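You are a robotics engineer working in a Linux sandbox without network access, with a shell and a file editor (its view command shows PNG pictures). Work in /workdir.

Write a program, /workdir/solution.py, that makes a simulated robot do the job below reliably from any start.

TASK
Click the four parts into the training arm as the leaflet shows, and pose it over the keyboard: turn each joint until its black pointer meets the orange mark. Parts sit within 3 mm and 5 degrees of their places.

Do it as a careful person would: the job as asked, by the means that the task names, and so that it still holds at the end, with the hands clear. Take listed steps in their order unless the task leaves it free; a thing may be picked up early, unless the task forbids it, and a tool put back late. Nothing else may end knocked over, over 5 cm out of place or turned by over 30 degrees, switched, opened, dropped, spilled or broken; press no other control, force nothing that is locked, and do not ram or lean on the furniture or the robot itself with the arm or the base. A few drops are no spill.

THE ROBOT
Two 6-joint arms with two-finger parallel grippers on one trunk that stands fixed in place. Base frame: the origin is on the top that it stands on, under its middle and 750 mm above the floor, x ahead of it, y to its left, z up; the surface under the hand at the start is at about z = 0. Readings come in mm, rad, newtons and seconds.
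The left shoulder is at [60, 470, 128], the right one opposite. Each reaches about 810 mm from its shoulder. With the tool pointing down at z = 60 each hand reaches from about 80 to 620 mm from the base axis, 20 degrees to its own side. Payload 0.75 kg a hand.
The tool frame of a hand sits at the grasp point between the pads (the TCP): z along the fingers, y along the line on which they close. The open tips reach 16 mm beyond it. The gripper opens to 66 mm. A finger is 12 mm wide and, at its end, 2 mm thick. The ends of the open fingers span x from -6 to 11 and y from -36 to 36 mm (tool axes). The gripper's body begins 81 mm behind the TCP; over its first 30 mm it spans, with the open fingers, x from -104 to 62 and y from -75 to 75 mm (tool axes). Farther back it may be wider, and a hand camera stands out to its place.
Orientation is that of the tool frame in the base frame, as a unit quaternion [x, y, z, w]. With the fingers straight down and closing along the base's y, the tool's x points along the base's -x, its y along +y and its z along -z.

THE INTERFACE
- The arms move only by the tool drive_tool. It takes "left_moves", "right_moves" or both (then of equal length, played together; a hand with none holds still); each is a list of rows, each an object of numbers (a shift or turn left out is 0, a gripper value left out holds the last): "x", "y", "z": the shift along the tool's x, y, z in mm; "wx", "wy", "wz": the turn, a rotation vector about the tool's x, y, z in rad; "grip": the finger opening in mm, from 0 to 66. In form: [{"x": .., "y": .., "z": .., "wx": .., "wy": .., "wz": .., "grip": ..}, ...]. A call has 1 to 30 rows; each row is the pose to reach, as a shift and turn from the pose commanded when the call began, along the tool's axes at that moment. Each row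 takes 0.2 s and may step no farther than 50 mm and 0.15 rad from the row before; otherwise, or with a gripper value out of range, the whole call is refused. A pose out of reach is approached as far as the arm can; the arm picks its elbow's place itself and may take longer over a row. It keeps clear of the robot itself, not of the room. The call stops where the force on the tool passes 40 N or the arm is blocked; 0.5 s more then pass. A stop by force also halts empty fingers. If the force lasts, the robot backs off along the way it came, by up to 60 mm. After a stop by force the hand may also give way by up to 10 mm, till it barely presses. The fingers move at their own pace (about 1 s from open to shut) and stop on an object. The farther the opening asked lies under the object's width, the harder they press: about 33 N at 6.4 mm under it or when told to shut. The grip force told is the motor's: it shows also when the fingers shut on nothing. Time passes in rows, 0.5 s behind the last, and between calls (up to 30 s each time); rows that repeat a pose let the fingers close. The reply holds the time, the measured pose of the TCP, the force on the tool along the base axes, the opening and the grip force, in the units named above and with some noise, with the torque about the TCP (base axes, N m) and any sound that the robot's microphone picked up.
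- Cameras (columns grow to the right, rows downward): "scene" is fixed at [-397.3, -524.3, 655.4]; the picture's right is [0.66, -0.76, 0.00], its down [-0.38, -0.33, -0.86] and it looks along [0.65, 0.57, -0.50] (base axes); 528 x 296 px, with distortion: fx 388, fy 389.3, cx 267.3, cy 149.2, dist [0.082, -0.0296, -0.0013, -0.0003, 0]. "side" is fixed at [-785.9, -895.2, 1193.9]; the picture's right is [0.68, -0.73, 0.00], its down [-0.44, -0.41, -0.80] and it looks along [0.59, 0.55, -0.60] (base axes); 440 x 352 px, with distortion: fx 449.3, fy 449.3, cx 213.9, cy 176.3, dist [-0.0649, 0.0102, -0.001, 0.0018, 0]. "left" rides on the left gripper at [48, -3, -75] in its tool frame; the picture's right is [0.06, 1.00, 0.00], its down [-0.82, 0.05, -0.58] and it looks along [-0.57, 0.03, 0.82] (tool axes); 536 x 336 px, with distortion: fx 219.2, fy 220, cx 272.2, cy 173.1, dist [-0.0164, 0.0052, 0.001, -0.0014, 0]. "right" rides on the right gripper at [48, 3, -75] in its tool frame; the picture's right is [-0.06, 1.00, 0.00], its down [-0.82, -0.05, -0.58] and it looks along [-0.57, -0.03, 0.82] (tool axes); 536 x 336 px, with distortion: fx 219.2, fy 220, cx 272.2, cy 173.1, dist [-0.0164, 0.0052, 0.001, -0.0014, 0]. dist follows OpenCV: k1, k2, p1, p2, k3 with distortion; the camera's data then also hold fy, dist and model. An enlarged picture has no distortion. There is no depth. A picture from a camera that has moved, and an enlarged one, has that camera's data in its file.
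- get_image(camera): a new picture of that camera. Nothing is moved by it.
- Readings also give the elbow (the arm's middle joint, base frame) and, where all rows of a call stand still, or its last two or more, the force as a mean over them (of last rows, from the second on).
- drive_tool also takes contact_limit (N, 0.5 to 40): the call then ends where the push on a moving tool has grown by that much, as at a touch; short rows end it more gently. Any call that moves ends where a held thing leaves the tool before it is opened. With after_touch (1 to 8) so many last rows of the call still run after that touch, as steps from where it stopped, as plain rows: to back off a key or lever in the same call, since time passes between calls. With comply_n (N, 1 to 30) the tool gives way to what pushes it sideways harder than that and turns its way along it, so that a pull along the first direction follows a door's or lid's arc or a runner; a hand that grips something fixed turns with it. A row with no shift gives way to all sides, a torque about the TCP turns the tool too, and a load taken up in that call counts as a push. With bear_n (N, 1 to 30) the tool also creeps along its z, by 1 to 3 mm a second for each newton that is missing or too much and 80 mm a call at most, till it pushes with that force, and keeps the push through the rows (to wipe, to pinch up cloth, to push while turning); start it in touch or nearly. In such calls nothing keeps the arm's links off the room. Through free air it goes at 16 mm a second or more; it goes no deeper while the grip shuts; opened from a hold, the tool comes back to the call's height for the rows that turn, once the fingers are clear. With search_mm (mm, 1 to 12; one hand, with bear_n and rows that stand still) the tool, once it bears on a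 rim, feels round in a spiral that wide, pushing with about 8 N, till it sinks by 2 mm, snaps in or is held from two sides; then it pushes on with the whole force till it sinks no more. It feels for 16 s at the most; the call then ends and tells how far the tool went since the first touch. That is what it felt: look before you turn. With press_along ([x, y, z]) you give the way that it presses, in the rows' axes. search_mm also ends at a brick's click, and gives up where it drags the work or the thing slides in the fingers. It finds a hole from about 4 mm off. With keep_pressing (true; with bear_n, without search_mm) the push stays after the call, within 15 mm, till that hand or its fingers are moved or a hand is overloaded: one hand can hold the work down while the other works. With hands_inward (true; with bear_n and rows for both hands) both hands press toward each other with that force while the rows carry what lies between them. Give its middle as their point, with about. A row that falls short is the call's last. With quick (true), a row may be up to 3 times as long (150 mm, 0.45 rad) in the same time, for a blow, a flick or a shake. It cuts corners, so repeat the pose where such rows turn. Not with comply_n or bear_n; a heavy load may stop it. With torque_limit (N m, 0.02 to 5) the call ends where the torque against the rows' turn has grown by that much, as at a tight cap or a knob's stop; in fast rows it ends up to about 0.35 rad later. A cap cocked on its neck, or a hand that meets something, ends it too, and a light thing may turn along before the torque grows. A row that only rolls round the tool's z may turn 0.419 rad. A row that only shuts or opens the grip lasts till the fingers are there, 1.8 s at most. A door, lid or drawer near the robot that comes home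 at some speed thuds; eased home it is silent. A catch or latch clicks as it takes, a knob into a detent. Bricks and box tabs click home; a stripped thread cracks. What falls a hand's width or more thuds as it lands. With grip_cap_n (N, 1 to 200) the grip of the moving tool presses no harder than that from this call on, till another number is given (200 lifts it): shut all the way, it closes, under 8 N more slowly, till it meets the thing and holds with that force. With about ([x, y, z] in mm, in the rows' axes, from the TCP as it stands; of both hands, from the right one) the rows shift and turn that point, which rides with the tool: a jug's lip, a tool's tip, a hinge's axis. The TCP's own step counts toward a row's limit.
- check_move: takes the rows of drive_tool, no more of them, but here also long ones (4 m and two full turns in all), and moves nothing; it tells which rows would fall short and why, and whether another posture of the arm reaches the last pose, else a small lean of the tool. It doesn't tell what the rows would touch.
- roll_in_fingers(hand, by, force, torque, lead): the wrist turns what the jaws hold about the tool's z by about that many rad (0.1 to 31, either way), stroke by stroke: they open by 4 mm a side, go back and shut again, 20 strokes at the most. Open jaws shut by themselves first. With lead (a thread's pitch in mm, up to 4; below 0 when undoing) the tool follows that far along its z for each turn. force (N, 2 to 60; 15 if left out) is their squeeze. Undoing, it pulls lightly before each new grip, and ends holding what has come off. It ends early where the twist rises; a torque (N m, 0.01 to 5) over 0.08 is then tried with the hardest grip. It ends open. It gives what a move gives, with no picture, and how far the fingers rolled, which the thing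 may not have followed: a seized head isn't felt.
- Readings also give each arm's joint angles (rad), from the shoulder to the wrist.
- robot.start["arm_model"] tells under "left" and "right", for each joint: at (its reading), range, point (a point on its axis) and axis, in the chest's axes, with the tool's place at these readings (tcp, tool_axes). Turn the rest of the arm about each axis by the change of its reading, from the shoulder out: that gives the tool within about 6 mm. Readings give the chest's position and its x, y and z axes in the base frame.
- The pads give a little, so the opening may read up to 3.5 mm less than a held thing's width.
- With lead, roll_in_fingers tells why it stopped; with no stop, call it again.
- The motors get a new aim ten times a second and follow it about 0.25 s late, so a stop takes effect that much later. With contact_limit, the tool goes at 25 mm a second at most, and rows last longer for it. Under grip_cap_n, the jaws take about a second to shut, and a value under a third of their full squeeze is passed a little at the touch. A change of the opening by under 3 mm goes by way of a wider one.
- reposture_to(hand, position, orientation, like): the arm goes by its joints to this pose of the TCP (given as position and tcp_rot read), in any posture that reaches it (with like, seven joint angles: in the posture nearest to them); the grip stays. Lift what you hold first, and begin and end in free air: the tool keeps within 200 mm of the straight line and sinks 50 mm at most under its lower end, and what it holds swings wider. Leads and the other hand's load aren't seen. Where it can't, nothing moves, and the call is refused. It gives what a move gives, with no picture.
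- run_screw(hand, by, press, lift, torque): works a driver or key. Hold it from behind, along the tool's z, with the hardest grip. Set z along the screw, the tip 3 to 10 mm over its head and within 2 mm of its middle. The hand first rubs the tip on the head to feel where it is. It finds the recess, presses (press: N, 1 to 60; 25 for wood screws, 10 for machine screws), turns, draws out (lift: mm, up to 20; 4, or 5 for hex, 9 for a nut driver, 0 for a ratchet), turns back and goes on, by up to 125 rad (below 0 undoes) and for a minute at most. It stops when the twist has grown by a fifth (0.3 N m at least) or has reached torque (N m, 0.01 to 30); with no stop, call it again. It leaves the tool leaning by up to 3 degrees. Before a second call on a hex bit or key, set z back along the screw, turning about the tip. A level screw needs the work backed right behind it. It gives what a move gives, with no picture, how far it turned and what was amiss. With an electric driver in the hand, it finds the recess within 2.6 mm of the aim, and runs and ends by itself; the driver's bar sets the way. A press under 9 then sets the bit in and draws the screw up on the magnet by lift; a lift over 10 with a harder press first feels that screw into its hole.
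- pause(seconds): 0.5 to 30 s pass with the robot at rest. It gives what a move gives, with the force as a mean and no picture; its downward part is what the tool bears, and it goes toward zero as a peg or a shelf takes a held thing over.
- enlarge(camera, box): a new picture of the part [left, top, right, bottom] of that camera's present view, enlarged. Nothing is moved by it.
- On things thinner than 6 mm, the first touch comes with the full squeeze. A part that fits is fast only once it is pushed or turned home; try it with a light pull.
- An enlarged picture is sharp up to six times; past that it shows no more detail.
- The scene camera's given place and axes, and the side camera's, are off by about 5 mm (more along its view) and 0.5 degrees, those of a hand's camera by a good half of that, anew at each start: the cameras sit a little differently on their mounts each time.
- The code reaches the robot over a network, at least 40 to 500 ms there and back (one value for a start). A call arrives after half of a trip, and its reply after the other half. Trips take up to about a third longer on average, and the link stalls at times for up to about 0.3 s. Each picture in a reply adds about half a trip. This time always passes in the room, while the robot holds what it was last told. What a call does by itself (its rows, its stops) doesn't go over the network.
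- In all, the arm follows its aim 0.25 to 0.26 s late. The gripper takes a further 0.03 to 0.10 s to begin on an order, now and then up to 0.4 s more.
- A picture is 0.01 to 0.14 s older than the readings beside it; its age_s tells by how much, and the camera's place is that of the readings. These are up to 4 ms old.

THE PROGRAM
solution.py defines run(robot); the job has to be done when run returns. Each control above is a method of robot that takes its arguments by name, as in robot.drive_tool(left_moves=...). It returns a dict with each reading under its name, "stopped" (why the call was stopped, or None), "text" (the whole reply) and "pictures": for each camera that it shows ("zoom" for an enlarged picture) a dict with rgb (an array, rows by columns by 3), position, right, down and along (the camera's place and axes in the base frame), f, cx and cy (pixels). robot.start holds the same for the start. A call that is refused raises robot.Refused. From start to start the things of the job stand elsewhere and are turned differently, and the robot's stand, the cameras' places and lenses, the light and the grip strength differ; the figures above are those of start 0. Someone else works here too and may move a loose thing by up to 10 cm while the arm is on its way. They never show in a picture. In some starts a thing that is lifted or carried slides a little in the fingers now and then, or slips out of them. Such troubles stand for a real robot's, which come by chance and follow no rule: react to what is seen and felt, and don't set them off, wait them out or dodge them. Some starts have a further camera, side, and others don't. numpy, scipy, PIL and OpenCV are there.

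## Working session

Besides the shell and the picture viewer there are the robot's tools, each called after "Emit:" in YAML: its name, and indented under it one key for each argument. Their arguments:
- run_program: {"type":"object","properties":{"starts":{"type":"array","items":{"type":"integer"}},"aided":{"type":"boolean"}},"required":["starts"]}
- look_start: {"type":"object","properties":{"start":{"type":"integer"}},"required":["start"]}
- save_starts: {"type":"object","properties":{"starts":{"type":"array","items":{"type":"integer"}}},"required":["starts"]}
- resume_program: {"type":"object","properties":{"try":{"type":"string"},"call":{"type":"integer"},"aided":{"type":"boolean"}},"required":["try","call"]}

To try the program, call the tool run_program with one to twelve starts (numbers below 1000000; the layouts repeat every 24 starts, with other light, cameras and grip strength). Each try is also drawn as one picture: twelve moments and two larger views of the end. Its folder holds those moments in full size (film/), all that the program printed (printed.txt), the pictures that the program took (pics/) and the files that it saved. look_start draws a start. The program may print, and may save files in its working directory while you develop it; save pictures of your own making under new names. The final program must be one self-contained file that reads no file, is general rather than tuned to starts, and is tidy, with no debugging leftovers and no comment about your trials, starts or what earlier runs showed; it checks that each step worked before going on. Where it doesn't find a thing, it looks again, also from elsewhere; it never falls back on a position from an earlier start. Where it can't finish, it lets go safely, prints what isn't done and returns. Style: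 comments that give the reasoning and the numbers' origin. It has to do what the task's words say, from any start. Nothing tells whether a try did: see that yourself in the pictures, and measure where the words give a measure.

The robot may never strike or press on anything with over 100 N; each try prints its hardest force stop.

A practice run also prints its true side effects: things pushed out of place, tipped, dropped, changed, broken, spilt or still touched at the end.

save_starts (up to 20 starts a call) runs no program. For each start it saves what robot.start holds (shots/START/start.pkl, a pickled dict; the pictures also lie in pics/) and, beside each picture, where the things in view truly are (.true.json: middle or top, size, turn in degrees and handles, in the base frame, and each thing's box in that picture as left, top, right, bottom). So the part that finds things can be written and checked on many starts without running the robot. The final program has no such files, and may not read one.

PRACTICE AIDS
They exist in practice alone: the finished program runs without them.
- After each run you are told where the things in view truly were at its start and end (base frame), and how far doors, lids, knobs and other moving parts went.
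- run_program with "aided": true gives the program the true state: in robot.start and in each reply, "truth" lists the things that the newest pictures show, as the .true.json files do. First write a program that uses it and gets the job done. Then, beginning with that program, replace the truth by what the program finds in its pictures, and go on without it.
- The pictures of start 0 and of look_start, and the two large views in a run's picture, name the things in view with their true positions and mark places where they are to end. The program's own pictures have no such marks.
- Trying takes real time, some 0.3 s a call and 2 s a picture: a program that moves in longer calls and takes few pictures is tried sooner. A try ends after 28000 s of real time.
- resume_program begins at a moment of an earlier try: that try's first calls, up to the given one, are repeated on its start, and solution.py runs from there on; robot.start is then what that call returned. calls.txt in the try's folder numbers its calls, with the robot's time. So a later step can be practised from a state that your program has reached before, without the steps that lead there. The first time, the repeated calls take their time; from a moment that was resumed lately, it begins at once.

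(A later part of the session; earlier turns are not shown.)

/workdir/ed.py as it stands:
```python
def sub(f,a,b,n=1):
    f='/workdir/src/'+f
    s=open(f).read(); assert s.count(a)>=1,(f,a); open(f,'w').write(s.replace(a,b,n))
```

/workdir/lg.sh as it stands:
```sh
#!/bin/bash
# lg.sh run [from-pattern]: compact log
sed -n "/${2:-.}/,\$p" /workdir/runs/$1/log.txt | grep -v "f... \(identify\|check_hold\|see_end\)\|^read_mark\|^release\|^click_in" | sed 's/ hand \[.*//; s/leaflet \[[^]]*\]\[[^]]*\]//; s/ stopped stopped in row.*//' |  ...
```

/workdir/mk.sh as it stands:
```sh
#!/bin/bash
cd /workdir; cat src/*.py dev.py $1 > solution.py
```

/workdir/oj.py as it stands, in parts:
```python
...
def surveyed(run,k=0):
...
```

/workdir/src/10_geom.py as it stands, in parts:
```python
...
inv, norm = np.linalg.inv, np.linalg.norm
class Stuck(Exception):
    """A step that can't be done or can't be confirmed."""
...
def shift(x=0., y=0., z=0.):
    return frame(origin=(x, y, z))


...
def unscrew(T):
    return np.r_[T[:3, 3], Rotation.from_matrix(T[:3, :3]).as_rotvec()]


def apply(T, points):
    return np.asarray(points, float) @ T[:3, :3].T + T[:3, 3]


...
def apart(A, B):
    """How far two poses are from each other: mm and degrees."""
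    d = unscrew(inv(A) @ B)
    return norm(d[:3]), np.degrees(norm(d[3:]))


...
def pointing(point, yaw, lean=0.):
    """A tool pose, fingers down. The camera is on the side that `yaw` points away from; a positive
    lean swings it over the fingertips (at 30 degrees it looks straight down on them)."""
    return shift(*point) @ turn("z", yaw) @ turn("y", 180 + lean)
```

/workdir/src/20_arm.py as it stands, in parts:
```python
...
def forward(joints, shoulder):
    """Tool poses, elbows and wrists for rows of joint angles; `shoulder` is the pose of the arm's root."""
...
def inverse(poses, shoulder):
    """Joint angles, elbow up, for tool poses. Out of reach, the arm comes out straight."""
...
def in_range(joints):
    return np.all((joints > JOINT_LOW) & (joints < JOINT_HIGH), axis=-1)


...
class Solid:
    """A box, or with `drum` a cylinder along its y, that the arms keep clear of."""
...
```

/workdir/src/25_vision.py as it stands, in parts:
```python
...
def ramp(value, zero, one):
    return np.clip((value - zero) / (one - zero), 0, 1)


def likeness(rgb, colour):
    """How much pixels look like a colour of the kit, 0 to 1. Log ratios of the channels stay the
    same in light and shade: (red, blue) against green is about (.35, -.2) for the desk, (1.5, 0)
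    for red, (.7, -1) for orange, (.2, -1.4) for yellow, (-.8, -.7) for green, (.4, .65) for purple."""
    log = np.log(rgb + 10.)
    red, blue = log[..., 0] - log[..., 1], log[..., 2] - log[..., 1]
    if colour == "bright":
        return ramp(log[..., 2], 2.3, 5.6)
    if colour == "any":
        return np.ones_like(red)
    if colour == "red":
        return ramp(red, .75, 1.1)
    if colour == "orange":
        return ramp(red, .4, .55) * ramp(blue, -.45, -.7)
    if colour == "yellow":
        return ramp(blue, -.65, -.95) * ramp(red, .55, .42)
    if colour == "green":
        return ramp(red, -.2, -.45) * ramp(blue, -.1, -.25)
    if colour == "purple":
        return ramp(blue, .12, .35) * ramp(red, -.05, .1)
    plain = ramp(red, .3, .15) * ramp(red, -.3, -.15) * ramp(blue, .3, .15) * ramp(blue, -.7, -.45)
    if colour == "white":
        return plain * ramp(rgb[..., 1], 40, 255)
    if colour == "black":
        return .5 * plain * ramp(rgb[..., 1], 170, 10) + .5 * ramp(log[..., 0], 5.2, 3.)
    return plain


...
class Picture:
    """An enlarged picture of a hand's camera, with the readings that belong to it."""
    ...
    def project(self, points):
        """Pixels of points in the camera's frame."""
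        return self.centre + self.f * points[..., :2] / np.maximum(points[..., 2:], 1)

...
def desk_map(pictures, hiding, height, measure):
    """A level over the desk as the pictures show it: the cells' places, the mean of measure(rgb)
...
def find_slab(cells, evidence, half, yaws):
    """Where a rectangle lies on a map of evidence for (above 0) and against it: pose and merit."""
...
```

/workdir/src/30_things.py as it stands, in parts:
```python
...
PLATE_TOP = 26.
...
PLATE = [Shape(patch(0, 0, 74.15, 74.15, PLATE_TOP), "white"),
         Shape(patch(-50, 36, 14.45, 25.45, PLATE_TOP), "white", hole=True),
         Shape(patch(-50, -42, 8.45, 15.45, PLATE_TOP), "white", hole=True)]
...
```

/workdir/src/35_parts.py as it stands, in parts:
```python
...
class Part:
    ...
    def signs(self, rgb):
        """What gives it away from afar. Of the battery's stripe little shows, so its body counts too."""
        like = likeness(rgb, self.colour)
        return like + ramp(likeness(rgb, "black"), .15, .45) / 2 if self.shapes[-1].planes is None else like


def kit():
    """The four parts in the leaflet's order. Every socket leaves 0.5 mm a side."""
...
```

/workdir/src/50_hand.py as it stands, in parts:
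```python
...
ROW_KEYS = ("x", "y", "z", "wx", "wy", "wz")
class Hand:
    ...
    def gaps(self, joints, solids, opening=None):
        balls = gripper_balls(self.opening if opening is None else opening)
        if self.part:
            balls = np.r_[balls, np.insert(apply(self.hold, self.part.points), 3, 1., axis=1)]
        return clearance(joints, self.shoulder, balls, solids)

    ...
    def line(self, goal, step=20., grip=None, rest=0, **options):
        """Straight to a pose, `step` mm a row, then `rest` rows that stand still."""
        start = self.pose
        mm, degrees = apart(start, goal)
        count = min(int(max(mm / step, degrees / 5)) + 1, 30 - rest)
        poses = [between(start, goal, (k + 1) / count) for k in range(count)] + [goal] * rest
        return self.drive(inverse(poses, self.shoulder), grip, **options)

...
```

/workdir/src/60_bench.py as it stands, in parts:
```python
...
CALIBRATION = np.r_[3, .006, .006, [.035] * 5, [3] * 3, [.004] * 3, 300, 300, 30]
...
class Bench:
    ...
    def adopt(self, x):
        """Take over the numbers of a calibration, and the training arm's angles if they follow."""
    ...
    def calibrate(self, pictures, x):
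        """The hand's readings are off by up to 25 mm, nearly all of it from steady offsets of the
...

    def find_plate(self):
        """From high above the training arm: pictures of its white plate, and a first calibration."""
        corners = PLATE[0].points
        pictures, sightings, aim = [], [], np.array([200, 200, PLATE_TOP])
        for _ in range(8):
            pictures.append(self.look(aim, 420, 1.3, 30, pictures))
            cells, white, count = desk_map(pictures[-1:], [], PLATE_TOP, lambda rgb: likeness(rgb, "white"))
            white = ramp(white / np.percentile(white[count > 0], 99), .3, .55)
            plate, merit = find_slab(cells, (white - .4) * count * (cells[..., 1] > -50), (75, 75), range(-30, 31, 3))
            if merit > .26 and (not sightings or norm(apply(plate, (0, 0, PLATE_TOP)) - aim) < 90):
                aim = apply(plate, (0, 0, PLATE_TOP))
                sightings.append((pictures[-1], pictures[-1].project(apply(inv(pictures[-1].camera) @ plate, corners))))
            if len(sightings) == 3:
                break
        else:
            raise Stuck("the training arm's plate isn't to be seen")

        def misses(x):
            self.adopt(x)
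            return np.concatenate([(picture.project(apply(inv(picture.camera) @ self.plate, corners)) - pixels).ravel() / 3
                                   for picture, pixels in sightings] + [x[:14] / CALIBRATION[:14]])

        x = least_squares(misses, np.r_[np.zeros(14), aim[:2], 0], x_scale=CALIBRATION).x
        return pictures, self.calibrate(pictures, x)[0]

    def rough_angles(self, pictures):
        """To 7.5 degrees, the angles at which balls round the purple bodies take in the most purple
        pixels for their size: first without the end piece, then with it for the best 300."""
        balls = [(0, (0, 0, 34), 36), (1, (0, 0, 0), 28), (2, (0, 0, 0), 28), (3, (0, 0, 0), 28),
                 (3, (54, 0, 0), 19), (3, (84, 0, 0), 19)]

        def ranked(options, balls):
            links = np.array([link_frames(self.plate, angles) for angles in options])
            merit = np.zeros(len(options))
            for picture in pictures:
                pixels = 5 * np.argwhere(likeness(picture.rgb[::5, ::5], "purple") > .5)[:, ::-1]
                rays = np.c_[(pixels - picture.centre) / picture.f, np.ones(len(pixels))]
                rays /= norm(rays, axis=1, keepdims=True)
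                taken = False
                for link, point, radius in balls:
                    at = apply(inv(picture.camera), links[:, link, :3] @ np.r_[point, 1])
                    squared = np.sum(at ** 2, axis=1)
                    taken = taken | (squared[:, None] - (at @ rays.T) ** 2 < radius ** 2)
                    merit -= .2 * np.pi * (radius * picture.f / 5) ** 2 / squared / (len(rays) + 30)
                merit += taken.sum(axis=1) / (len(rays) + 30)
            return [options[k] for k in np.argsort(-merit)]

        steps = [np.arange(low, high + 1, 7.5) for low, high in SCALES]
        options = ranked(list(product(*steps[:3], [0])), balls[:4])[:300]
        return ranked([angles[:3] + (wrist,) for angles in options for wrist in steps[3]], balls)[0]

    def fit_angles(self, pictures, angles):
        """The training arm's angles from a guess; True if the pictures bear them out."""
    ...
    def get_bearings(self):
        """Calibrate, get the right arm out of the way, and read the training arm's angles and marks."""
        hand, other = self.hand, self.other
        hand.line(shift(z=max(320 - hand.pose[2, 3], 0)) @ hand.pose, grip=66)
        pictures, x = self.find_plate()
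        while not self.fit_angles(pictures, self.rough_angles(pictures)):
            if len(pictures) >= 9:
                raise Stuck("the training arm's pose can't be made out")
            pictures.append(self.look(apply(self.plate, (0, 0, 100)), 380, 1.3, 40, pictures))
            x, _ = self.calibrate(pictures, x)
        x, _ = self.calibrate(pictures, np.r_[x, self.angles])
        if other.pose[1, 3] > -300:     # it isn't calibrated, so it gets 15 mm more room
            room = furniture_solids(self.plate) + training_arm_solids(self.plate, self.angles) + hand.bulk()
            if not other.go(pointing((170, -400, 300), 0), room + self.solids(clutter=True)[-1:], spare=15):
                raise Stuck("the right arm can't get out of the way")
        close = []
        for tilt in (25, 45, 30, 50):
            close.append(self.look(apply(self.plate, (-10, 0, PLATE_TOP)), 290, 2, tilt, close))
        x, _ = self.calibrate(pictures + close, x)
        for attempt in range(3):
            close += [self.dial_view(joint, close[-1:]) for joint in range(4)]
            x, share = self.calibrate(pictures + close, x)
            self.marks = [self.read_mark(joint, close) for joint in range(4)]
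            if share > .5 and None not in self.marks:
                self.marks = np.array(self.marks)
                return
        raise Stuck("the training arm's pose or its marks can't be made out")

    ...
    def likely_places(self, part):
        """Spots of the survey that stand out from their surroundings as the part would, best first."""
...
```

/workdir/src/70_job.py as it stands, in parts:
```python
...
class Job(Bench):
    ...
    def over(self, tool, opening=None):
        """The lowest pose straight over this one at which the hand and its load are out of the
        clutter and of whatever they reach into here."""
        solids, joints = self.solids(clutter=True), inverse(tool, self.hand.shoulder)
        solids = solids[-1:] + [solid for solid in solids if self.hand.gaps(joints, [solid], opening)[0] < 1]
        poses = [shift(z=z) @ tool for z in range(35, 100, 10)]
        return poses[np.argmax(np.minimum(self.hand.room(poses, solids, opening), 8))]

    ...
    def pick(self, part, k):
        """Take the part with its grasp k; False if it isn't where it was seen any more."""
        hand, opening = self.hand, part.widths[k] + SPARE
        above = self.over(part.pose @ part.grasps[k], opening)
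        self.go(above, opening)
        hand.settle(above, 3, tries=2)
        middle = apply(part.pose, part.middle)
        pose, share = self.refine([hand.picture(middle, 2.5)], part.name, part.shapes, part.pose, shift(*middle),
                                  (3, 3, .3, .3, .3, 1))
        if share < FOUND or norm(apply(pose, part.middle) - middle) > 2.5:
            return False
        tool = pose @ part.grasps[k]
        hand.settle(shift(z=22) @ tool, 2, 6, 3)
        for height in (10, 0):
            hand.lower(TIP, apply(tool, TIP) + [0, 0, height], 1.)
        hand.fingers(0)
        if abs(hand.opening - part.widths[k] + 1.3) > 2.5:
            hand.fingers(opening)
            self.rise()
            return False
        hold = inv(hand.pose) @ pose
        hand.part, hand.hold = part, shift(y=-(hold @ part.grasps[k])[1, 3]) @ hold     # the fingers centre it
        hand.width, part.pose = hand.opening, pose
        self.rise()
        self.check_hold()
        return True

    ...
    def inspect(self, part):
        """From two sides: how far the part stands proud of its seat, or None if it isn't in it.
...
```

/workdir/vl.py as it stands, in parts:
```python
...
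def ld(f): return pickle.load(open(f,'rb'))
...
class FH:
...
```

View /workdir/v/a.png

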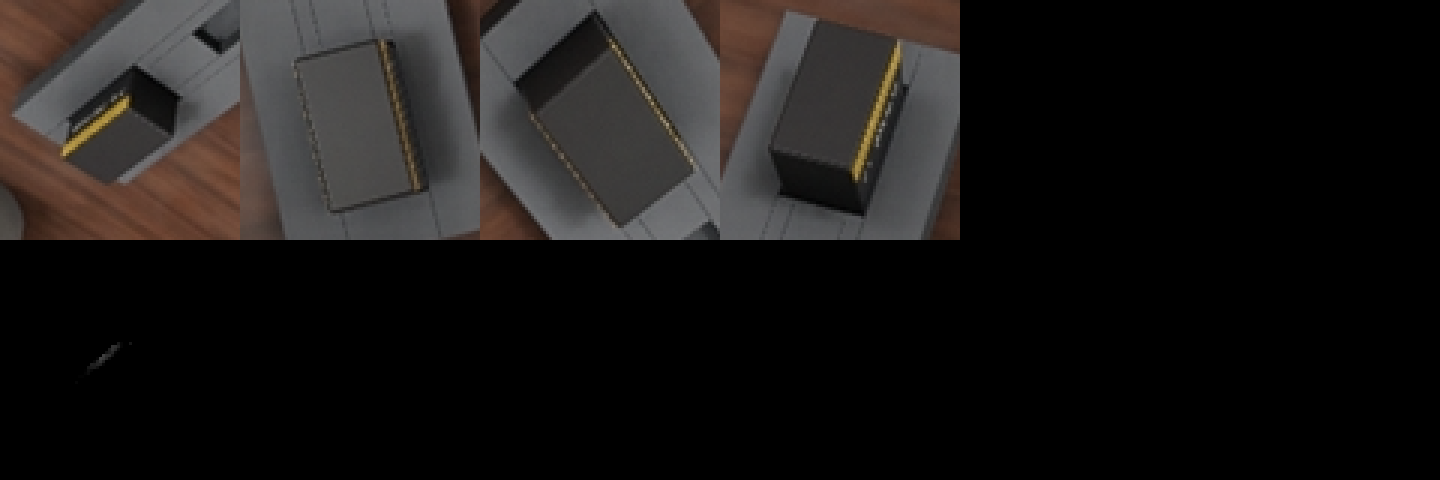

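```bash
cd /workdir && cat > t.py <<'EOF'
from oj import *
runs=[('038_start0',0),('039_start3',0),('039_start3',1),('039_start14',0),('039_start21',0),('040_start1',0),('040_start8',0),('040_start17',0),('040_start20',0),('040_start20',1),('040_start20',2)]
def yl(rgb,lo):
    log=np.log(rgb+10.); red,blue=log[...,0]-log[...,1],log[...,2]-log[...,1]
    return ramp(-blue-abs(red),lo,lo+.25)
for run,k in runs:
    b,T=surveyed(run,k); out=[]
    for p in b.parts:
        if p.name!='battery pack':
            p.pose=shift(*T[p.name][:2],20*(p.name=='stylus')); p.lost=False
    p=b.parts[1]
    for wy,wb,lo in ((5,.3,.15),(5,.3,.25),(8,.3,.2),(8,.3,.3)):
        p.signs=lambda rgb:wy*yl(rgb,lo)+wb*ramp(likeness(rgb,'black'),.15,.45)
        out.append([int(norm((q-T[p.name])[:2])) for q in b.likely_places(p)])
    print(run,k,out)
EOF
python3 t.py
```

```text
038_start0 0 [[10, 244, 215, 265], [9, 244, 214, 342], [9, 244, 214, 263], [9, 257, 212, 342]]
039_start3 0 [[8, 208, 99, 520], [8, 99, 520, 451], [8, 208, 99, 520], [13, 99, 520, 451]]
039_start3 1 [[12, 151, 244, 213], [14, 101, 191, 412], [14, 151, 244, 101], [14, 101, 191, 412]]
039_start14 0 [[18, 303, 337, 76], [18, 303, 337, 76], [18, 303, 337, 78], [18, 303, 337, 78]]
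039_start21 0 [[16, 148, 170, 90], [15, 148, 170, 90], [14, 148, 170, 90], [15, 148, 170, 90]]
040_start1 0 [[3, 268, 303, 178], [21, 268, 291, 178], [21, 268, 289, 178], [21, 256, 178, 224]]
040_start8 0 [[21, 308, 336, 232], [21, 308, 114, 215], [21, 308, 337, 114], [20, 308, 114, 215]]
040_start17 0 [[4, 301, 316, 384], [4, 282, 320, 384], [4, 301, 384, 302], [4, 282, 320, 384]]
040_start20 0 [[11, 126, 183, 349], [11, 120, 139, 175], [12, 126, 164, 349], [12, 120, 414, 326]]
040_start20 1 [[12, 144, 178, 126], [10, 178, 144, 120], [11, 178, 144, 126], [10, 146, 178, 120]]
040_start20 2 [[13, 153, 124, 122], [13, 153, 126, 122], [13, 156, 126, 122], [12, 156, 124, 122]]
```

```bash
cd /workdir && python3 - <<'EOF'
from ed import sub
sub('25_vision.py','''    if colour == "green":''','''    if colour == "yellowish":       # a thin line of yellow, blurred with what lies round it
        return ramp(-blue - np.abs(red), .2, .45)
    if colour == "green":''')
sub('35_parts.py','''        """What gives it away from afar. Of the battery's stripe little shows, so its body counts too."""
        like = likeness(rgb, self.colour)
        return like + ramp(likeness(rgb, "black"), .15, .45) / 2 if self.shapes[-1].planes is None else like
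''','''        """What gives it away from afar. The battery is mostly black, like much else here, and its
        stripe is two pixels wide, so that counts many times over."""
        if self.shapes[-1].planes is None:
            return 6 * likeness(rgb, "yellowish") + .3 * ramp(likeness(rgb, "black"), .15, .45)
        return likeness(rgb, self.colour)
''')
sub('70_job.py','- middle) > 2.5:','- middle) > 5:')
s=open('src/60_bench.py').read()
a=s.index('    def find_plate(self):'); b=s.index('    def rough_angles')
s=s[:a]+'''    def find_plate(self):
        """From high above the training arm: pictures of its white plate, and a first calibration."""
        corners = PLATE[0].points
        pictures, sightings, aim = [], [], np.array([200, 200, PLATE_TOP])
        free = np.eye(17)[np.r_[:8, 14:17]]     # the sightings are too rough to tell about the camera's mount

        def misses(x):
            self.adopt(x @ free)
            return np.concatenate([(picture.project(apply(inv(picture.camera) @ self.plate, corners)) - pixels).ravel() / 3
                                   for picture, pixels in sightings] + [x[:8] / CALIBRATION[:8]])

        for _ in range(12):
            pictures.append(self.look(aim, 420, 1.3, 30, pictures[-4:]))
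            cells, white, count = desk_map(pictures[-1:], [], PLATE_TOP, lambda rgb: likeness(rgb, "white"))
            white = ramp(white / np.percentile(white[count > 0], 99), .3, .55)
            plate, merit = find_slab(cells, (white - .4) * count * (cells[..., 1] > -50), (75, 75), range(-30, 31, 3))
            # The white links hide part of the plate; under .3 of merit they have misled the search.
            if merit > .3 and (not sightings or norm(apply(plate, (0, 0, PLATE_TOP)) - aim) < 90):
                aim = apply(plate, (0, 0, PLATE_TOP))
                sightings.append((pictures[-1], pictures[-1].project(apply(inv(pictures[-1].camera) @ plate, corners))))
            if len(sightings) >= 2 and len(pictures) >= 4:
                x = least_squares(misses, np.r_[np.zeros(8), aim[:2], 0], x_scale=free @ CALIBRATION, loss="soft_l1").x
                x, share = self.calibrate(pictures, x @ free)
                if share > .65:         # .8 when it is right; a fit that has caught on wrong edges gives .5
                    return pictures, x
                self.adopt(np.zeros(17))
        raise Stuck("the training arm's plate isn't to be seen")

'''+s[b:]
open('src/60_bench.py','w').write(s)
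sub('60_bench.py','if share > .5 and None not in self.marks:','if share > .7 and None not in self.marks:')
sub('60_bench.py','''        while not self.fit_angles(pictures, self.rough_angles(pictures)):
            if len(pictures) >= 9:
''','''        most = len(pictures) + 4
        while not self.fit_angles(pictures, self.rough_angles(pictures)):
            if len(pictures) == most:
''')
EOF
cat >> dev.py <<'EOF'
_drive=Hand.drive
def _d(self,joints,grip=None,**o):
    q0=self.joints; r=_drive(self,joints,grip,**o); goal=forward(np.array(joints)[-1],self.shoulder)[0][0]; mm,deg=apart(self.pose,goal)
    if not o and (mm>20 or deg>4): log('   !! c%d short %.0f mm %.1f deg; q0'%(NCALL[0],mm,deg),np.round(q0,2).tolist(),'goal',np.round(np.array(joints)[-1],2).tolist(),'now',np.round(self.joints,2).tolist(),r['text'].split('time_s')[0][:300].replace('\n',' '))
    return r
Hand.drive=_d
EOF
cat > t.py <<'EOF'
from oj import *
import time
for run in sorted(glob.glob('runs/03[89]*')+glob.glob('runs/040*')):
    run=run.split('/')[1]; d=ld('runs/%s/p001.pkl'%run)
    b=Job.__new__(Job); b.parts=kit(); b.plate=b.angles=b.rack=None
    h=b.hand=FH(d['mount']); h.told_shoulder=h.shoulder=d['told']; N=[0]
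    def look(*a):
        N[0]+=1; d=ld('runs/%s/p%03d.pkl'%(run,N[0])); h.opening=d['opening']; h.joints=inverse(d['read'],h.told_shoulder)[0]+h.offsets
        return Picture(d['shot'],h)
    b.look=look; cal=b.calibrate; S=[]
    def c(*a): r=cal(*a); S.append(round(float(r[1]),2)); return r
    b.calibrate=c; t=time.time()
    try: P,x=b.find_plate(); print(run,len(P),S,x[14:],np.degrees(x[3:8]),round(time.time()-t))
    except Stuck as e: print(run,e,S)
EOF
python3 t.py
```

```text
038_start0 4 [0.79] [163.71 210.9   -0.01] [ 0.52  0.32 -0.87  0.59 -0.73] 2
039_start14 5 [0.77] [175.52 215.76   1.38] [ 0.25 -0.2   3.56  0.24  1.09] 3
039_start21 5 [0.78] [179.71 209.06   0.83] [-0.56  0.38 -0.19 -2.97  2.81] 2
039_start3 5 [0.8] [172.97 158.53  -0.51] [ 0.97 -0.52 -1.03 -0.98 -0.62] 2
039_start9 4 [0.76] [171.23 262.97   1.01] [-0.09  0.26  2.24  0.35 -2.63] 2
040_start1 4 [0.82] [166.67 263.83   0.59] [-0.65  0.61  2.79  1.12  0.96] 2
040_start17 4 [0.81] [168.9  208.28  -0.03] [-0.17  0.77 -0.94 -1.01 -1.  ] 2
040_start20 5 [0.81] [168.01 163.88   0.58] [ 0.12  0.56  1.66  0.33 -1.47] 3
040_start21 4 [0.75] [178.93 208.11   0.28] [ 0.33 -0.35 -0.34 -2.58  3.36] 1
040_start8 4 [0.79] [175.81 160.59  -0.69] [ 0.86 -0.89  0.12 -1.04 -2.15] 2
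040_start9 4 [0.76] [171.34 263.38   0.8 ] [ 0.36 -0.47  2.21  0.82 -2.36] 2
```

```bash
cd /workdir && ./lg.sh 040_start21 '^plan(sig' 120 | grep -v "^free_spot\|^check_hold\|^  f" | head -40; ./mk.sh
```

```text
plan(signal) c267-267 t697 -> (35, [338.2 389.3   9.8] y180.0 t90.0)
pick(signal, 35) c267-281 t735 -> True
put([338.2 389.3   9.8] y180.0 t90.0) c281-290 t758 -> None
identify(signal, [320.3 389.1   9.5]) c290-297 t775 -> True [338.5 389.    8.9] y91.9 t88.5 | lamp [314.0, 390.0, 10.0][
plan(signal) c297-297 t775 -> (198, [320.2 389.3   0. ] y-30.0 t0.0)
pick(signal, 198) c297-331 t838 -> False
identify(signal, [320.5 389.3   9.4]) c331-339 t863 -> True [338.5 388.6   8.7] y91.6 t88.7 | lamp [314.0, 390.0, 10.0][
plan(signal) c339-339 t863 -> (199, [320.2 389.3   0. ] y-30.0 t0.0)
pick(signal, 199) c339-360 t910 -> True
put([320.2 389.3   0. ] y-30.0 t0.0) c360-382 t946 -> None
identify(signal, [319.3 389.5  44. ]) c382-390 t966 -> True [305.7 397.2   9.7] y-165.3 t89.1 | lamp [282.0, 405.0, 10.0
plan(signal) c390-390 t966 -> (37, [338.2 389.3   9.8] y180.0 t90.0)
pick(signal, 37) c390-400 t1001 -> True
put([338.2 389.3   9.8] y180.0 t90.0) c400-407 t1019 -> None
identify(signal, [320.2 389.4   9.7]) c407-414 t1037 -> True [338.4 389.6   9. ] y-122.9 t87.8 | lamp [314.0, 391.0, 10.
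plan(signal) c414-414 t1037 -> (55, [320.2 389.3   0. ] y0.0 t0.0)
pick(signal, 55) c414-429 t1078 -> True
put([320.2 389.3   0. ] y0.0 t0.0) c429-450 t1112 -> None
identify(signal, [320.3 391.9  44. ]) c450-455 t1123 -> False [319.9 391.9  63.1] y0.5 t1.4 | lamp [263.0, 403.0, 16.0][
  slab ([240.  57.   0.] y12.0 t0.0, 0.47)
survey() c455-469 t1158 -> None [237.9  55.6   0. ] y11.5 t0.0
likely_places(signal) c469-469 t1158 -> ([267. 381.  20.]) 
identify(signal, [267. 381.  20.]) c469-476 t1185 -> True [272.7 402.5  31.2] y72.2 t179.4 | lamp [263.0, 403.0, 16.0][1
plan(signal) c476-476 t1185 -> (19, [302.2 389.3   9.8] y0.0 t90.0)
pick(signal, 19) c476-478 t1198 STUCK a move was refused: row 1 steps farther than a row can; nothing moved
free_hand() c478-480 t1202 -> None
plan(signal) c480-480 t1202 -> (19, [302.2 389.3   9.8] y0.0 t90.0)
pick(signal, 19) c480-482 t1216 STUCK a move was refused: row 1 steps farther than a row can; nothing moved
free_hand() c482-484 t1220 -> None
plan(signal) c484-484 t1220 -> (19, [302.2 389.3   9.8] y0.0 t90.0)
pick(signal, 19) c484-500 t1258 -> True
put([302.2 389.3   9.8] y0.0 t90.0) c500-522 t1296 -> None
identify(signal, [319.9 389.5  44. ]) c522-529 t1314 -> True [303.9 387.    8.6] y-56.5 t89.3 | lamp [311.0, 390.0, 10.0
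plan(signal) c529-529 t1314 -> (50, [320.2 389.3   0. ] y30.0 t0.0)
pick(signal, 50) c529-540 t1351 -> True
put([320.2 389.3   0. ] y30.0 t0.0) c540-548 t1371 -> None
identify(signal, [320.3 389.1  18.4]) c548-555 t1391 -> True [319.7 385.6  -0.9] y13.8 t0.8 | lamp [311.0, 387.0, 16.0][
plan(signal) c555-555 t1391 -> (504, None)
pick(signal, 504) c555-572 t1428 -> True
   ** t1475.6 heard: click
```

Emit:
run_program:
  starts: [9,1,20,7]
  aided: true

```text
start 9: the program ran to its end; ended at 860 s after 401 calls; force stops 0; side effects: none; picture: runs/041_start9/film.png
truly, at the start (base frame, mm): battery pack middle [57.0, 116.0, 18.0], turned -76.0 degrees; radio receiver middle [293.0, 245.0, 25.0], turned -126.0 degrees; signal lamp middle [350.0, 245.0, 16.0], turned -1.0 degrees; stylus middle [334.0, 122.0, 63.0], turned -2.0 degrees; twenty-four volt fan middle [425.0, -430.0, 13.0], turned -71.0 degrees; twenty-four volt fan rotor middle [425.0, -430.0, 11.0], turned to -0.0 degrees (shut 0.0, open 360.0); twelve volt fan middle [398.0, -560.0, 13.0], turned -94.0 degrees; twelve volt fan rotor middle [398.0, -560.0, 11.0], turned to -0.0 degrees (shut 0.0, open 360.0); usb stick middle [330.0, -391.0, 8.0], turned -22.0 degrees; blank disc middle [275.0, -500.0, 10.0], turned -90.0 degrees; disc holder middle [275.0, -500.0, 10.0], turned -90.0 degrees; training arm elbow middle [192.0, 326.0, 163.0], turned to 45.0 degrees (shut -75.0, open 45.0); training arm shoulder middle [192.0, 264.0, 196.0], turned to 2.5 degrees (shut -30.0, open 75.0); twelve volt fan plug middle [517.0, -546.0, 5.0], turned -94.0 degrees; usb stick middle [278.0, -370.0, 8.0], turned -114.0 degrees; training arm wrist middle [192.0, 399.0, 134.0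], turned to -39.2 degrees (shut -75.0, open 75.0)
truly, at the end (base frame, mm): battery pack middle [119.0, 296.0, 33.0], turned 90.0 degrees; radio receiver middle [120.0, 218.0, 39.0], turned 89.0 degrees; signal lamp middle [465.0, 332.0, 147.0], turned 15.0 degrees; stylus middle [492.0, 339.0, 124.0], turned 92.0 degrees; training arm wrist middle [464.0, 332.0, 131.0], turned to -15.0 degrees (shut -75.0, open 75.0); training arm elbow middle [385.0, 311.0, 140.0], turned to -44.7 degrees (shut -75.0, open 45.0); twenty-four volt fan middle [425.0, -430.0, 13.0], turned -71.0 degrees; twenty-four volt fan rotor middle [425.0, -430.0, 11.0], turned to -0.0 degrees (shut 0.0, open 360.0); twelve volt fan middle [398.0, -560.0, 13.0], turned -94.0 degrees; twelve volt fan rotor middle [398.0, -560.0, 11.0], turned to -0.0 degrees (shut 0.0, open 360.0); usb stick middle [330.0, -391.0, 8.0], turned -22.0 degrees; blank disc middle [275.0, -500.0, 10.0], turned -90.0 degrees; disc holder middle [275.0, -500.0, 10.0], turned -90.0 degrees; twelve volt fan plug middle [517.0, -546.0, 5.0], turned -94.0 degrees; usb stick middle [278.0, -370.0, 8.0], turned -114.0 degrees; twenty-four volt fan lead middle [533.0, -416.0, 3.0]
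truly, parts that move: twenty-four volt fan rotor turns from 0 (shut) to 360 (open) degrees: -0 at the start, -0 to -0 on the way, -0 at the end; twelve volt fan rotor turns from 0 (shut) to 360 (open) degrees: -0 at the start, -0 to -0 on the way, -0 at the end; training arm elbow turns from -75 (shut) to 45 (open) degrees: 45 at the start, -45 to 45 on the way, -44.7 at the end; training arm shoulder turns from -30 (shut) to 75 (open) degrees: 2.5 at the start, 2.3 to 60.5 on the way, 60.4 at the end; training arm wrist turns from -75 (shut) to 75 (open) degrees: -39.2 at the start, -45 to -15 on the way, -15 at the end; training arm turret turns from -45 (shut) to 135 (open) degrees: 90.2 at the start, 15 to 90.2 on the way, 15 at the end; left alt key slides from 0 (shut) to 4 (open) mm: -0 at the start, -0 to -0 on the way, -0 at the end; left system key slides from 0 (shut) to 4 (open) mm: -0 at the start, -0 to -0 on the way, -0 at the end

start 1: the program ran to its end; ended at 833 s after 384 calls; force stops 0; side effects: none; picture: runs/041_start1/film.png
truly, at the start (base frame, mm): battery pack middle [85.0, 19.0, 18.0], turned 80.0 degrees; radio receiver middle [311.0, 175.0, 25.0], turned 167.0 degrees; signal lamp middle [261.0, 154.0, 16.0], turned -104.0 degrees; stylus middle [306.0, 90.0, 63.0], turned 1.0 degrees; training arm elbow middle [192.0, 326.0, 163.0], turned to 45.0 degrees (shut -75.0, open 45.0); training arm shoulder middle [192.0, 264.0, 196.0], turned to 2.5 degrees (shut -30.0, open 75.0); twenty-four volt fan middle [425.0, -430.0, 13.0], turned -71.0 degrees; twenty-four volt fan rotor middle [425.0, -430.0, 11.0], turned to -0.0 degrees (shut 0.0, open 360.0); training arm wrist middle [192.0, 398.0, 132.0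], turned to -36.9 degrees (shut -75.0, open 75.0); twelve volt fan middle [398.0, -560.0, 13.0], turned -94.0 degrees; twelve volt fan rotor middle [398.0, -560.0, 11.0], turned to -0.0 degrees (shut 0.0, open 360.0); usb stick middle [330.0, -391.0, 8.0], turned -22.0 degrees; blank disc middle [275.0, -500.0, 10.0], turned -90.0 degrees; disc holder middle [275.0, -500.0, 10.0], turned -90.0 degrees; twelve volt fan plug middle [517.0, -546.0, 5.0], turned -94.0 degrees; usb stick middle [278.0, -370.0, 8.0], turned -114.0 degrees
truly, at the end (base frame, mm): battery pack middle [120.0, 296.0, 32.0], turned -90.0 degrees; radio receiver middle [120.0, 218.0, 39.0], turned -90.0 degrees; signal lamp middle [466.0, 332.0, 146.0], turned -165.0 degrees; stylus middle [492.0, 339.0, 122.0], turned -140.0 degrees; twenty-four volt fan middle [425.0, -430.0, 13.0], turned -71.0 degrees; twenty-four volt fan rotor middle [425.0, -430.0, 11.0], turned to -0.0 degrees (shut 0.0, open 360.0); twelve volt fan middle [398.0, -560.0, 13.0], turned -94.0 degrees; twelve volt fan rotor middle [398.0, -560.0, 11.0], turned to -0.0 degrees (shut 0.0, open 360.0); usb stick middle [330.0, -391.0, 8.0], turned -22.0 degrees; blank disc middle [275.0, -500.0, 10.0], turned -90.0 degrees; disc holder middle [275.0, -500.0, 10.0], turned -90.0 degrees; twelve volt fan plug middle [517.0, -546.0, 5.0], turned -94.0 degrees; usb stick middle [278.0, -370.0, 8.0], turned -114.0 degrees; training arm elbow middle [385.0, 311.0, 139.0], turned to -44.6 degrees (shut -75.0, open 45.0); twenty-four volt fan lead middle [533.0, -416.0, 3.0]; marker pen middle [505.0, -345.0, 9.0], turned 14.0 degrees
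truly, parts that move: training arm elbow turns from -75 (shut) to 45 (open) degrees: 45 at the start, -44.8 to 45 on the way, -44.6 at the end; training arm shoulder turns from -30 (shut) to 75 (open) degrees: 2.5 at the start, 2.3 to 60.8 on the way, 60.6 at the end; twenty-four volt fan rotor turns from 0 (shut) to 360 (open) degrees: -0 at the start, -0 to -0 on the way, -0 at the end; training arm wrist turns from -75 (shut) to 75 (open) degrees: -36.9 at the start, -38.3 to -14.8 on the way, -14.8 at the end; twelve volt fan rotor turns from 0 (shut) to 360 (open) degrees: -0 at the start, -0 to -0 on the way, -0 at the end; training arm turret turns from -45 (shut) to 135 (open) degrees: 90.2 at the start, 15 to 90.2 on the way, 15.1 at the end; space key slides from 0 (shut) to 4 (open) mm: -0 at the start, -0 to -0 on the way, -0 at the end; keypad zero key slides from 0 (shut) to 4 (open) mm: -0 at the start, -0 to -0 on the way, -0 at the end

start 20: the program ran to its end; ended at 798 s after 398 calls; force stops 0; side effects: none; picture: runs/041_start20/film.png
truly, at the start (base frame, mm): battery pack middle [177.0, 22.0, 25.0], turned -2.0 degrees; radio receiver middle [300.0, 123.0, 25.0], turned 7.0 degrees; signal lamp middle [206.0, -100.0, 16.0], turned 55.0 degrees; stylus middle [359.0, 15.0, 63.0], turned -2.0 degrees; usb stick middle [372.0, -240.0, 154.0], turned -178.0 degrees; training arm elbow middle [192.0, 224.0, 166.0], turned to 45.0 degrees (shut -75.0, open 45.0); training arm shoulder middle [192.0, 160.0, 196.0], turned to 0.0 degrees (shut -30.0, open 75.0); left mouse button middle [322.0, -94.0, 23.0], slid to -0.0 (shut 0.0, open 1.0); scroll wheel middle [325.0, -109.0, 22.0], turned to -0.0 degrees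 (shut 0.0, open 360.0); right mouse button middle [318.0, -123.0, 23.0], slid to -0.0 (shut 0.0, open 1.0); training arm wrist middle [192.0, 298.0, 145.0], turned to -45.0 degrees (shut -75.0, open 75.0); disc tray middle [449.0, -263.0, 262.0], slid to 0.1 (shut 0.0, open 130.0); mouse middle [295.0, -105.0, 18.0], turned -98.0 degrees; keypad enter key middle [479.0, -48.0, 21.0], slid to -0.0 (shut 0.0, open 4.0); keypad point key middle [469.0, -29.0, 20.0], slid to -0.0 (shut 0.0, open 4.0); arm kit rack middle [259.0, 18.0, 40.0], turned -2.0 degrees
truly, at the end (base frame, mm): battery pack middle [120.0, 196.0, 32.0], turned -91.0 degrees; radio receiver middle [120.0, 118.0, 39.0], turned -90.0 degrees; signal lamp middle [465.0, 234.0, 146.0], turned 105.0 degrees; stylus middle [492.0, 241.0, 123.0], turned 95.0 degrees; training arm leaflet middle [243.0, -337.0, 115.0], turned -85.0 degrees; training arm elbow middle [385.0, 212.0, 139.0], turned to -44.5 degrees (shut -75.0, open 45.0); training arm shoulder middle [273.0, 182.0, 147.0], turned to 60.5 degrees (shut -30.0, open 75.0); training arm wrist middle [464.0, 234.0, 130.0], turned to -14.9 degrees (shut -75.0, open 75.0); usb stick middle [372.0, -240.0, 154.0], turned -178.0 degrees; disc tray middle [449.0, -263.0, 262.0], slid to 0.1 (shut 0.0, open 130.0); usb stick middle [325.0, -486.0, 8.0], turned -16.0 degrees; blank disc middle [275.0, -600.0, 10.0], turned -90.0 degrees; disc holder middle [275.0, -600.0, 10.0], turned -90.0 degrees; training arm turret middle [192.0, 160.0, 68.0], turned to 15.2 degrees (shut -45.0, open 135.0); space key middle [462.0, 240.0, 20.0], slid to -0.0 (shut 0.0, open 4.0); left alt key middle [461.0, 306.0, 20.0], slid to -0.0 (shut 0.0, open 4.0)
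truly, parts that move: training arm elbow turns from -75 (shut) to 45 (open) degrees: 45 at the start, -44.9 to 45 on the way, -44.5 at the end; training arm shoulder turns from -30 (shut) to 75 (open) degrees: 0 at the start, 0 to 60.5 on the way, 60.5 at the end; left mouse button slides from 0 (shut) to 1 (open) mm: -0 at the start, -0 to -0 on the way, -0 at the end; scroll wheel turns from 0 (shut) to 360 (open) degrees: -0 at the start, -0 to -0 on the way, -0 at the end; right mouse button slides from 0 (shut) to 1 (open) mm: -0 at the start, -0 to -0 on the way, -0 at the end; training arm wrist turns from -75 (shut) to 75 (open) degrees: -45 at the start, -45.3 to -14.9 on the way, -14.9 at the end; disc tray slides from 0 (shut) to 130 (open) mm: 0.1 at the start, 0.1 to 0.1 on the way, 0.1 at the end; keypad enter key slides from 0 (shut) to 4 (open) mm: -0 at the start, -0 to -0 on the way, -0 at the end

start 7: the program ran to its end; ended at 920 s after 452 calls; force stops 1, the hardest at 43 N; side effects: none; picture: runs/041_start7/film.png
truly, at the start (base frame, mm): battery pack middle [92.0, 23.0, 18.0], turned -26.0 degrees; radio receiver middle [348.0, 179.0, 25.0], turned -24.0 degrees; signal lamp middle [385.0, 72.0, 16.0], turned -36.0 degrees; stylus middle [330.0, 105.0, 63.0], turned 0.0 degrees; training arm elbow middle [192.0, 326.0, 163.0], turned to 45.0 degrees (shut -75.0, open 45.0); training arm shoulder middle [192.0, 264.0, 196.0], turned to 2.5 degrees (shut -30.0, open 75.0); training arm wrist middle [192.0, 399.0, 133.0], turned to -38.4 degrees (shut -75.0, open 75.0); twenty-four volt fan middle [425.0, -430.0, 13.0], turned -71.0 degrees; twenty-four volt fan rotor middle [425.0, -430.0, 11.0], turned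 to -0.0 degrees (shut 0.0, open 360.0); twelve volt fan middle [398.0, -560.0, 13.0], turned -94.0 degrees; twelve volt fan rotor middle [398.0, -560.0, 11.0], turned to -0.0 degrees (shut 0.0, open 360.0); space key middle [462.0, 340.0, 20.0], slid to -0.0 (shut 0.0, open 4.0); left alt key middle [461.0, 406.0, 20.0], slid to -0.0 (shut 0.0, open 4.0); letter c key middle [480.0, 381.0, 22.0], slid to -0.0 (shut 0.0, open 4.0); left system key middle [460.0, 430.0, 20.0], slid to -0.0 (shut 0.0, open 4.0); letter v key middle [481.0, 362.0, 22.0], slid to -0.0 (shut 0.0, open 4.0)
truly, at the end (base frame, mm): battery pack middle [120.0, 296.0, 32.0], turned 90.0 degrees; radio receiver middle [120.0, 218.0, 39.0], turned -90.0 degrees; signal lamp middle [465.0, 332.0, 147.0], turned 15.0 degrees; stylus middle [492.0, 339.0, 124.0], turned -156.0 degrees; training arm wrist middle [464.0, 332.0, 131.0], turned to -15.1 degrees (shut -75.0, open 75.0); training arm elbow middle [385.0, 311.0, 140.0], turned to -44.7 degrees (shut -75.0, open 45.0); twenty-four volt fan middle [425.0, -430.0, 13.0], turned -71.0 degrees; twenty-four volt fan rotor middle [425.0, -430.0, 11.0], turned to -0.0 degrees (shut 0.0, open 360.0); twelve volt fan middle [398.0, -560.0, 13.0], turned -94.0 degrees; training arm shoulder middle [273.0, 281.0, 148.0], turned to 60.4 degrees (shut -30.0, open 75.0); twelve volt fan rotor middle [398.0, -560.0, 11.0], turned to -0.0 degrees (shut 0.0, open 360.0); usb stick middle [330.0, -391.0, 8.0], turned -22.0 degrees; blank disc middle [275.0, -500.0, 10.0], turned -90.0 degrees; disc holder middle [275.0, -500.0, 10.0], turned -90.0 degrees; left alt key middle [461.0, 406.0, 20.0], slid to -0.0 (shut 0.0, open 4.0); letter x key middle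 [480.0, 400.0, 22.0], slid to -0.0 (shut 0.0, open 4.0)
truly, parts that move: training arm elbow turns from -75 (shut) to 45 (open) degrees: 45 at the start, -45.2 to 45 on the way, -44.7 at the end; training arm shoulder turns from -30 (shut) to 75 (open) degrees: 2.5 at the start, 2.3 to 60.4 on the way, 60.4 at the end; training arm wrist turns from -75 (shut) to 75 (open) degrees: -38.4 at the start, -44.4 to -15.1 on the way, -15.1 at the end; twenty-four volt fan rotor turns from 0 (shut) to 360 (open) degrees: -0 at the start, -0 to -0 on the way, -0 at the end; twelve volt fan rotor turns from 0 (shut) to 360 (open) degrees: -0 at the start, -0 to -0 on the way, -0 at the end; space key slides from 0 (shut) to 4 (open) mm: -0 at the start, -0 to -0 on the way, -0 at the end; left alt key slides from 0 (shut) to 4 (open) mm: -0 at the start, -0 to -0 on the way, -0 at the end; letter c key slides from 0 (shut) to 4 (open) mm: -0 at the start, -0 to -0 on the way, -0 at the end
```

```bash
cd /workdir && cat > odd.sh <<'EOF'
#!/bin/bash
for r in /workdir/runs/$1*; do echo "== $(basename $r) snaps $(grep -c 'heard: snap' $r/log.txt) $(grep -h '^Done\|^Not done' $r/log.txt | cut -c1-40) $(tail -1 $r/log.txt | cut -c1-11) swings $(grep -c ^swing $r/log.txt) surveys $(grep -c ^survey $r/log.txt)"
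grep -h '!!\|STUCK\|stopped\|-> False\|thud\|^put\|inspect.*None' $r/log.txt | grep -v "it sank and bears" | sed 's/ hand \[.*//' | cut -c1-${2:-150} | head -${3:-12}; done
EOF
chmod +x odd.sh; ./odd.sh 041 330; ./odd.sh 040_start8;  ./odd.sh 040_start17; ./lg.sh 040_start21 '^pick(signal, 504' 120 | grep -v "^free_spot\|^check_hold\|^  f" | head -22; grep -A3 -B3 "^put(.320.2 389.3   0. . y-30" runs/040_start21/log.txt | cut -c1-170
```

```text
== 041_start1 snaps 4 Done. real 619 s  swings 4 surveys 1
== 041_start20 snaps 4 Done. real 615 s  swings 4 surveys 1
== 041_start7 snaps 4 Done. real 688 s  swings 4 surveys 1
   ** t282.1 stopped stopped in row 3 (left hand): the force on the tool passed its limit at 43 N (the readings are from after the stop); the commanded pose is now the measured one
drop_in(stylus, [0. 0. 0.] y0.0 t0.0) c349-349 t727 STUCK there is no free way for the hand
put([332.3 108.6  19.5] y-2.8 t0.3) c351-360 t745 -> None
== 041_start9 snaps 4 Done. real 657 s  swings 4 surveys 1
put([308.9 444.9   0. ] y-60.0 t0.0) c221-240 t564 -> None
== 040_start8 snaps 4 Done. real 748 s  swings 4 surveys 2
   ** t373.4 stopped stopped in row 9 (left hand): the held thing left the tool; the commanded pose is now the measured one
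put([346.  310.2   0. ] y30.0 t0.0) c147-148 t373 STUCK the left arm was stopped: stopped in row 9 (left hand): the held thing left the tool; the comm
identify(battery, [292.4 -46.2  44. ]) c150-156 t391 -> False [296.5 -48.8 179.5] y32.0 t15.5 | pack [195.0, -87.0, 18.0][-142.0, 0]
== 040_start17 snaps 4 Done. real 653 s  swings 4 surveys 1
pick(signal, 504) c555-572 t1428 -> True
   ** t1475.6 heard: click
   miss [0.18, 0.07, -1.68]
drop_in(signal, [0. 0. 0.] y90.0 t0.0) c572-603 t1480 -> None
inspect(signal) c603-609 t1495 -> 0.21
   ** t1522.6 heard: snap
press_home(signal, 0.21) c609-623 t1525 -> None
inspect(signal) c623-628 t1538 -> -0.90
see_arm() c628-633 t1552 -> None [ 15.1  60.4 -44.6 -14.3] | shoulder [60.2] elbow [-44.6] wrist [-15.3]  turret [15.2] 
plan(stylus) c633-633 t1552 -> (505, None)
pick(stylus, 505) c633-636 t1567 -> False
identify(stylus, [338.2  72.8  92.8]) c636-643 t1585 -> True [336.1  76.1  19.1] y9.8 t0.2 | stylus [326.0, 77.0, 63.0][
plan(stylus) c643-643 t1585 -> (505, None)
pick(stylus, 505) c643-655 t1616 -> True
drop_in(stylus, [0. 0. 0.] y-90.0 t0.0) c655-660 t1626 STUCK the end piece can't be made out
put([336.5  75.9  19.1] y9.8 t0.2) c662-672 t1652 -> None
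free_hand() c660-672 t1652 -> None
identify(stylus, [336.8  76.7  87.5]) c672-681 t1677 -> True [337.   73.8  20.1] y11.3 t0.3 | stylus [328.0, 76.0, 63.0]
plan(stylus) c681-681 t1677 -> (504, None)
pick(stylus, 504) c681-686 t1702 -> False
identify(stylus, [336.9  73.4  93.1]) c686-694 t1726 -> True [337.6  75.3  18.6] y33.9 t0.4 | stylus [328.0, 76.0, 63.0]
plan(stylus) c694-694 t1726 -> (792, None)
  f086 check_hold 0.81 [-2.76, -0.06, 2.52, -0.73, -2.06, -0.81] [75]
check_hold() c363-364 t922 -> None [-10.6  -0.   25.2] y40.0 t132.8
release() c380-382 t946 -> None hand [304.9 390.4 114. ] y-0.1 t135.5 g28.5
put([320.2 389.3   0. ] y-30.0 t0.0) c360-382 t946 -> None hand [304.9 390.4 114. ] y-0.1 t135.5 g28.5
  f087 identify 0.15 [4.13, 1.02, 0.04, 0.01, -0.17, -0.12] [76, 77]
  f088 identify 0.73 [-0.16, -1.59, -1.12, -0.49, 0.26, -3.01] [76, 77]
  f089 identify 0.10 [-1.4, -2.78, -0.11, 4.66, -0.53, -1.68] [76, 77]
```

```bash
cd /workdir && cat > e30.py <<'EOF'
def run(robot):
    h=Hand(robot,'left'); rng=np.random.default_rng(1); D=[]
    h.line(shift(z=60)@h.pose)
    q0=h.joints; desk=[Solid("desk",np.eye(4),(-900,-1500,-100),(1500,1500,0))]
    while len(D)<700:
        T=pointing((rng.uniform(0,560),rng.uniform(-150,560),rng.choice([30,60,120,200,300,400])),rng.uniform(-180,180),rng.uniform(-70,70))
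        q=inverse(T,h.shoulder)[0]
        if not in_range(q) or h.gaps(q[None],desk)[0]<2: continue
        if len(D)%2 and q[2]<2.2: continue
        Q=q0+np.linspace(0,1,31)[1:,None]*(q-q0)
        rows=[dict(zip(ROW_KEYS,map(float,unscrew(inv(h.read)@P)))) for P in forward(Q,h.told_shoulder)[0]]
        try: t=robot.check_move(left_moves=rows)['text']
        except robot.Refused as e: t='REFUSED %s'%e
        D.append((Q,t))
    pickle.dump(dict(D=D,sh=h.shoulder,model=robot.start['arm_model']['left']),open('data.pkl','wb'))
EOF
./mk.sh e30.py
```

```text
(no output)
```

Emit:
run_program:
  starts: [17]
  aided: true

```text
start 17: the program ran to its end; ended at 145 s after 702 calls; force stops 0; side effects: none; picture: runs/042_start17/film.png
truly, at the start (base frame, mm): battery pack middle [41.0, 96.0, 18.0], turned 20.0 degrees; radio receiver middle [331.0, 199.0, 25.0], turned 22.0 degrees; signal lamp middle [354.0, 132.0, 16.0], turned 154.0 degrees; stylus middle [330.0, 55.0, 63.0], turned 0.0 degrees; training arm elbow middle [192.0, 274.0, 166.0], turned to 45.0 degrees (shut -75.0, open 45.0); training arm shoulder middle [192.0, 210.0, 196.0], turned to 0.0 degrees (shut -30.0, open 75.0); twenty-four volt fan middle [425.0, -480.0, 13.0], turned -71.0 degrees; twenty-four volt fan rotor middle [425.0, -480.0, 11.0], turned to -0.0 degrees (shut 0.0, open 360.0); training arm wrist middle [192.0, 348.0, 145.0], turned to -45.0 degrees (shut -75.0, open 75.0); usb stick middle [330.0, -441.0, 8.0], turned -22.0 degrees; usb stick middle [278.0, -420.0, 8.0], turned -114.0 degrees; twelve volt fan middle [398.0, -610.0, 13.0], turned -94.0 degrees; twelve volt fan rotor middle [398.0, -610.0, 11.0], turned to -0.0 degrees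 (shut 0.0, open 360.0); marker pen middle [505.0, -395.0, 9.0], turned 14.0 degrees; blank disc middle [275.0, -550.0, 10.0], turned -90.0 degrees; twenty-four volt fan plug middle [529.0, -421.0, 5.0], turned -71.0 degrees
truly, at the end (base frame, mm): battery pack middle [41.0, 96.0, 18.0], turned 20.0 degrees; radio receiver middle [331.0, 199.0, 25.0], turned 22.0 degrees; signal lamp middle [354.0, 132.0, 16.0], turned 154.0 degrees; stylus middle [330.0, 55.0, 63.0], turned 0.0 degrees; twenty-four volt fan middle [425.0, -480.0, 13.0], turned -71.0 degrees; twenty-four volt fan rotor middle [425.0, -480.0, 11.0], turned to -0.0 degrees (shut 0.0, open 360.0); usb stick middle [330.0, -441.0, 8.0], turned -22.0 degrees; usb stick middle [278.0, -420.0, 8.0], turned -114.0 degrees; training arm shoulder middle [192.0, 210.0, 196.0], turned to 0.0 degrees (shut -30.0, open 75.0); twelve volt fan middle [398.0, -610.0, 13.0], turned -94.0 degrees; twelve volt fan rotor middle [398.0, -610.0, 11.0], turned to -0.0 degrees (shut 0.0, open 360.0); marker pen middle [505.0, -395.0, 9.0], turned 14.0 degrees; training arm elbow middle [192.0, 274.0, 166.0], turned to 45.0 degrees (shut -75.0, open 45.0); blank disc middle [275.0, -550.0, 10.0], turned -90.0 degrees; twenty-four volt fan plug middle [529.0, -421.0, 5.0], turned -71.0 degrees; twenty-four volt fan lead middle [533.0, -466.0, 3.0]
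truly, parts that move: training arm elbow turns from -75 (shut) to 45 (open) degrees: 45 at the start, 45 to 45 on the way, 45 at the end; training arm shoulder turns from -30 (shut) to 75 (open) degrees: 0 at the start, 0 to 0 on the way, 0 at the end; twenty-four volt fan rotor turns from 0 (shut) to 360 (open) degrees: -0 at the start, -0 to -0 on the way, -0 at the end; training arm wrist turns from -75 (shut) to 75 (open) degrees: -45 at the start, -45 to -45 on the way, -45 at the end; twelve volt fan rotor turns from 0 (shut) to 360 (open) degrees: -0 at the start, -0 to -0 on the way, -0 at the end
```

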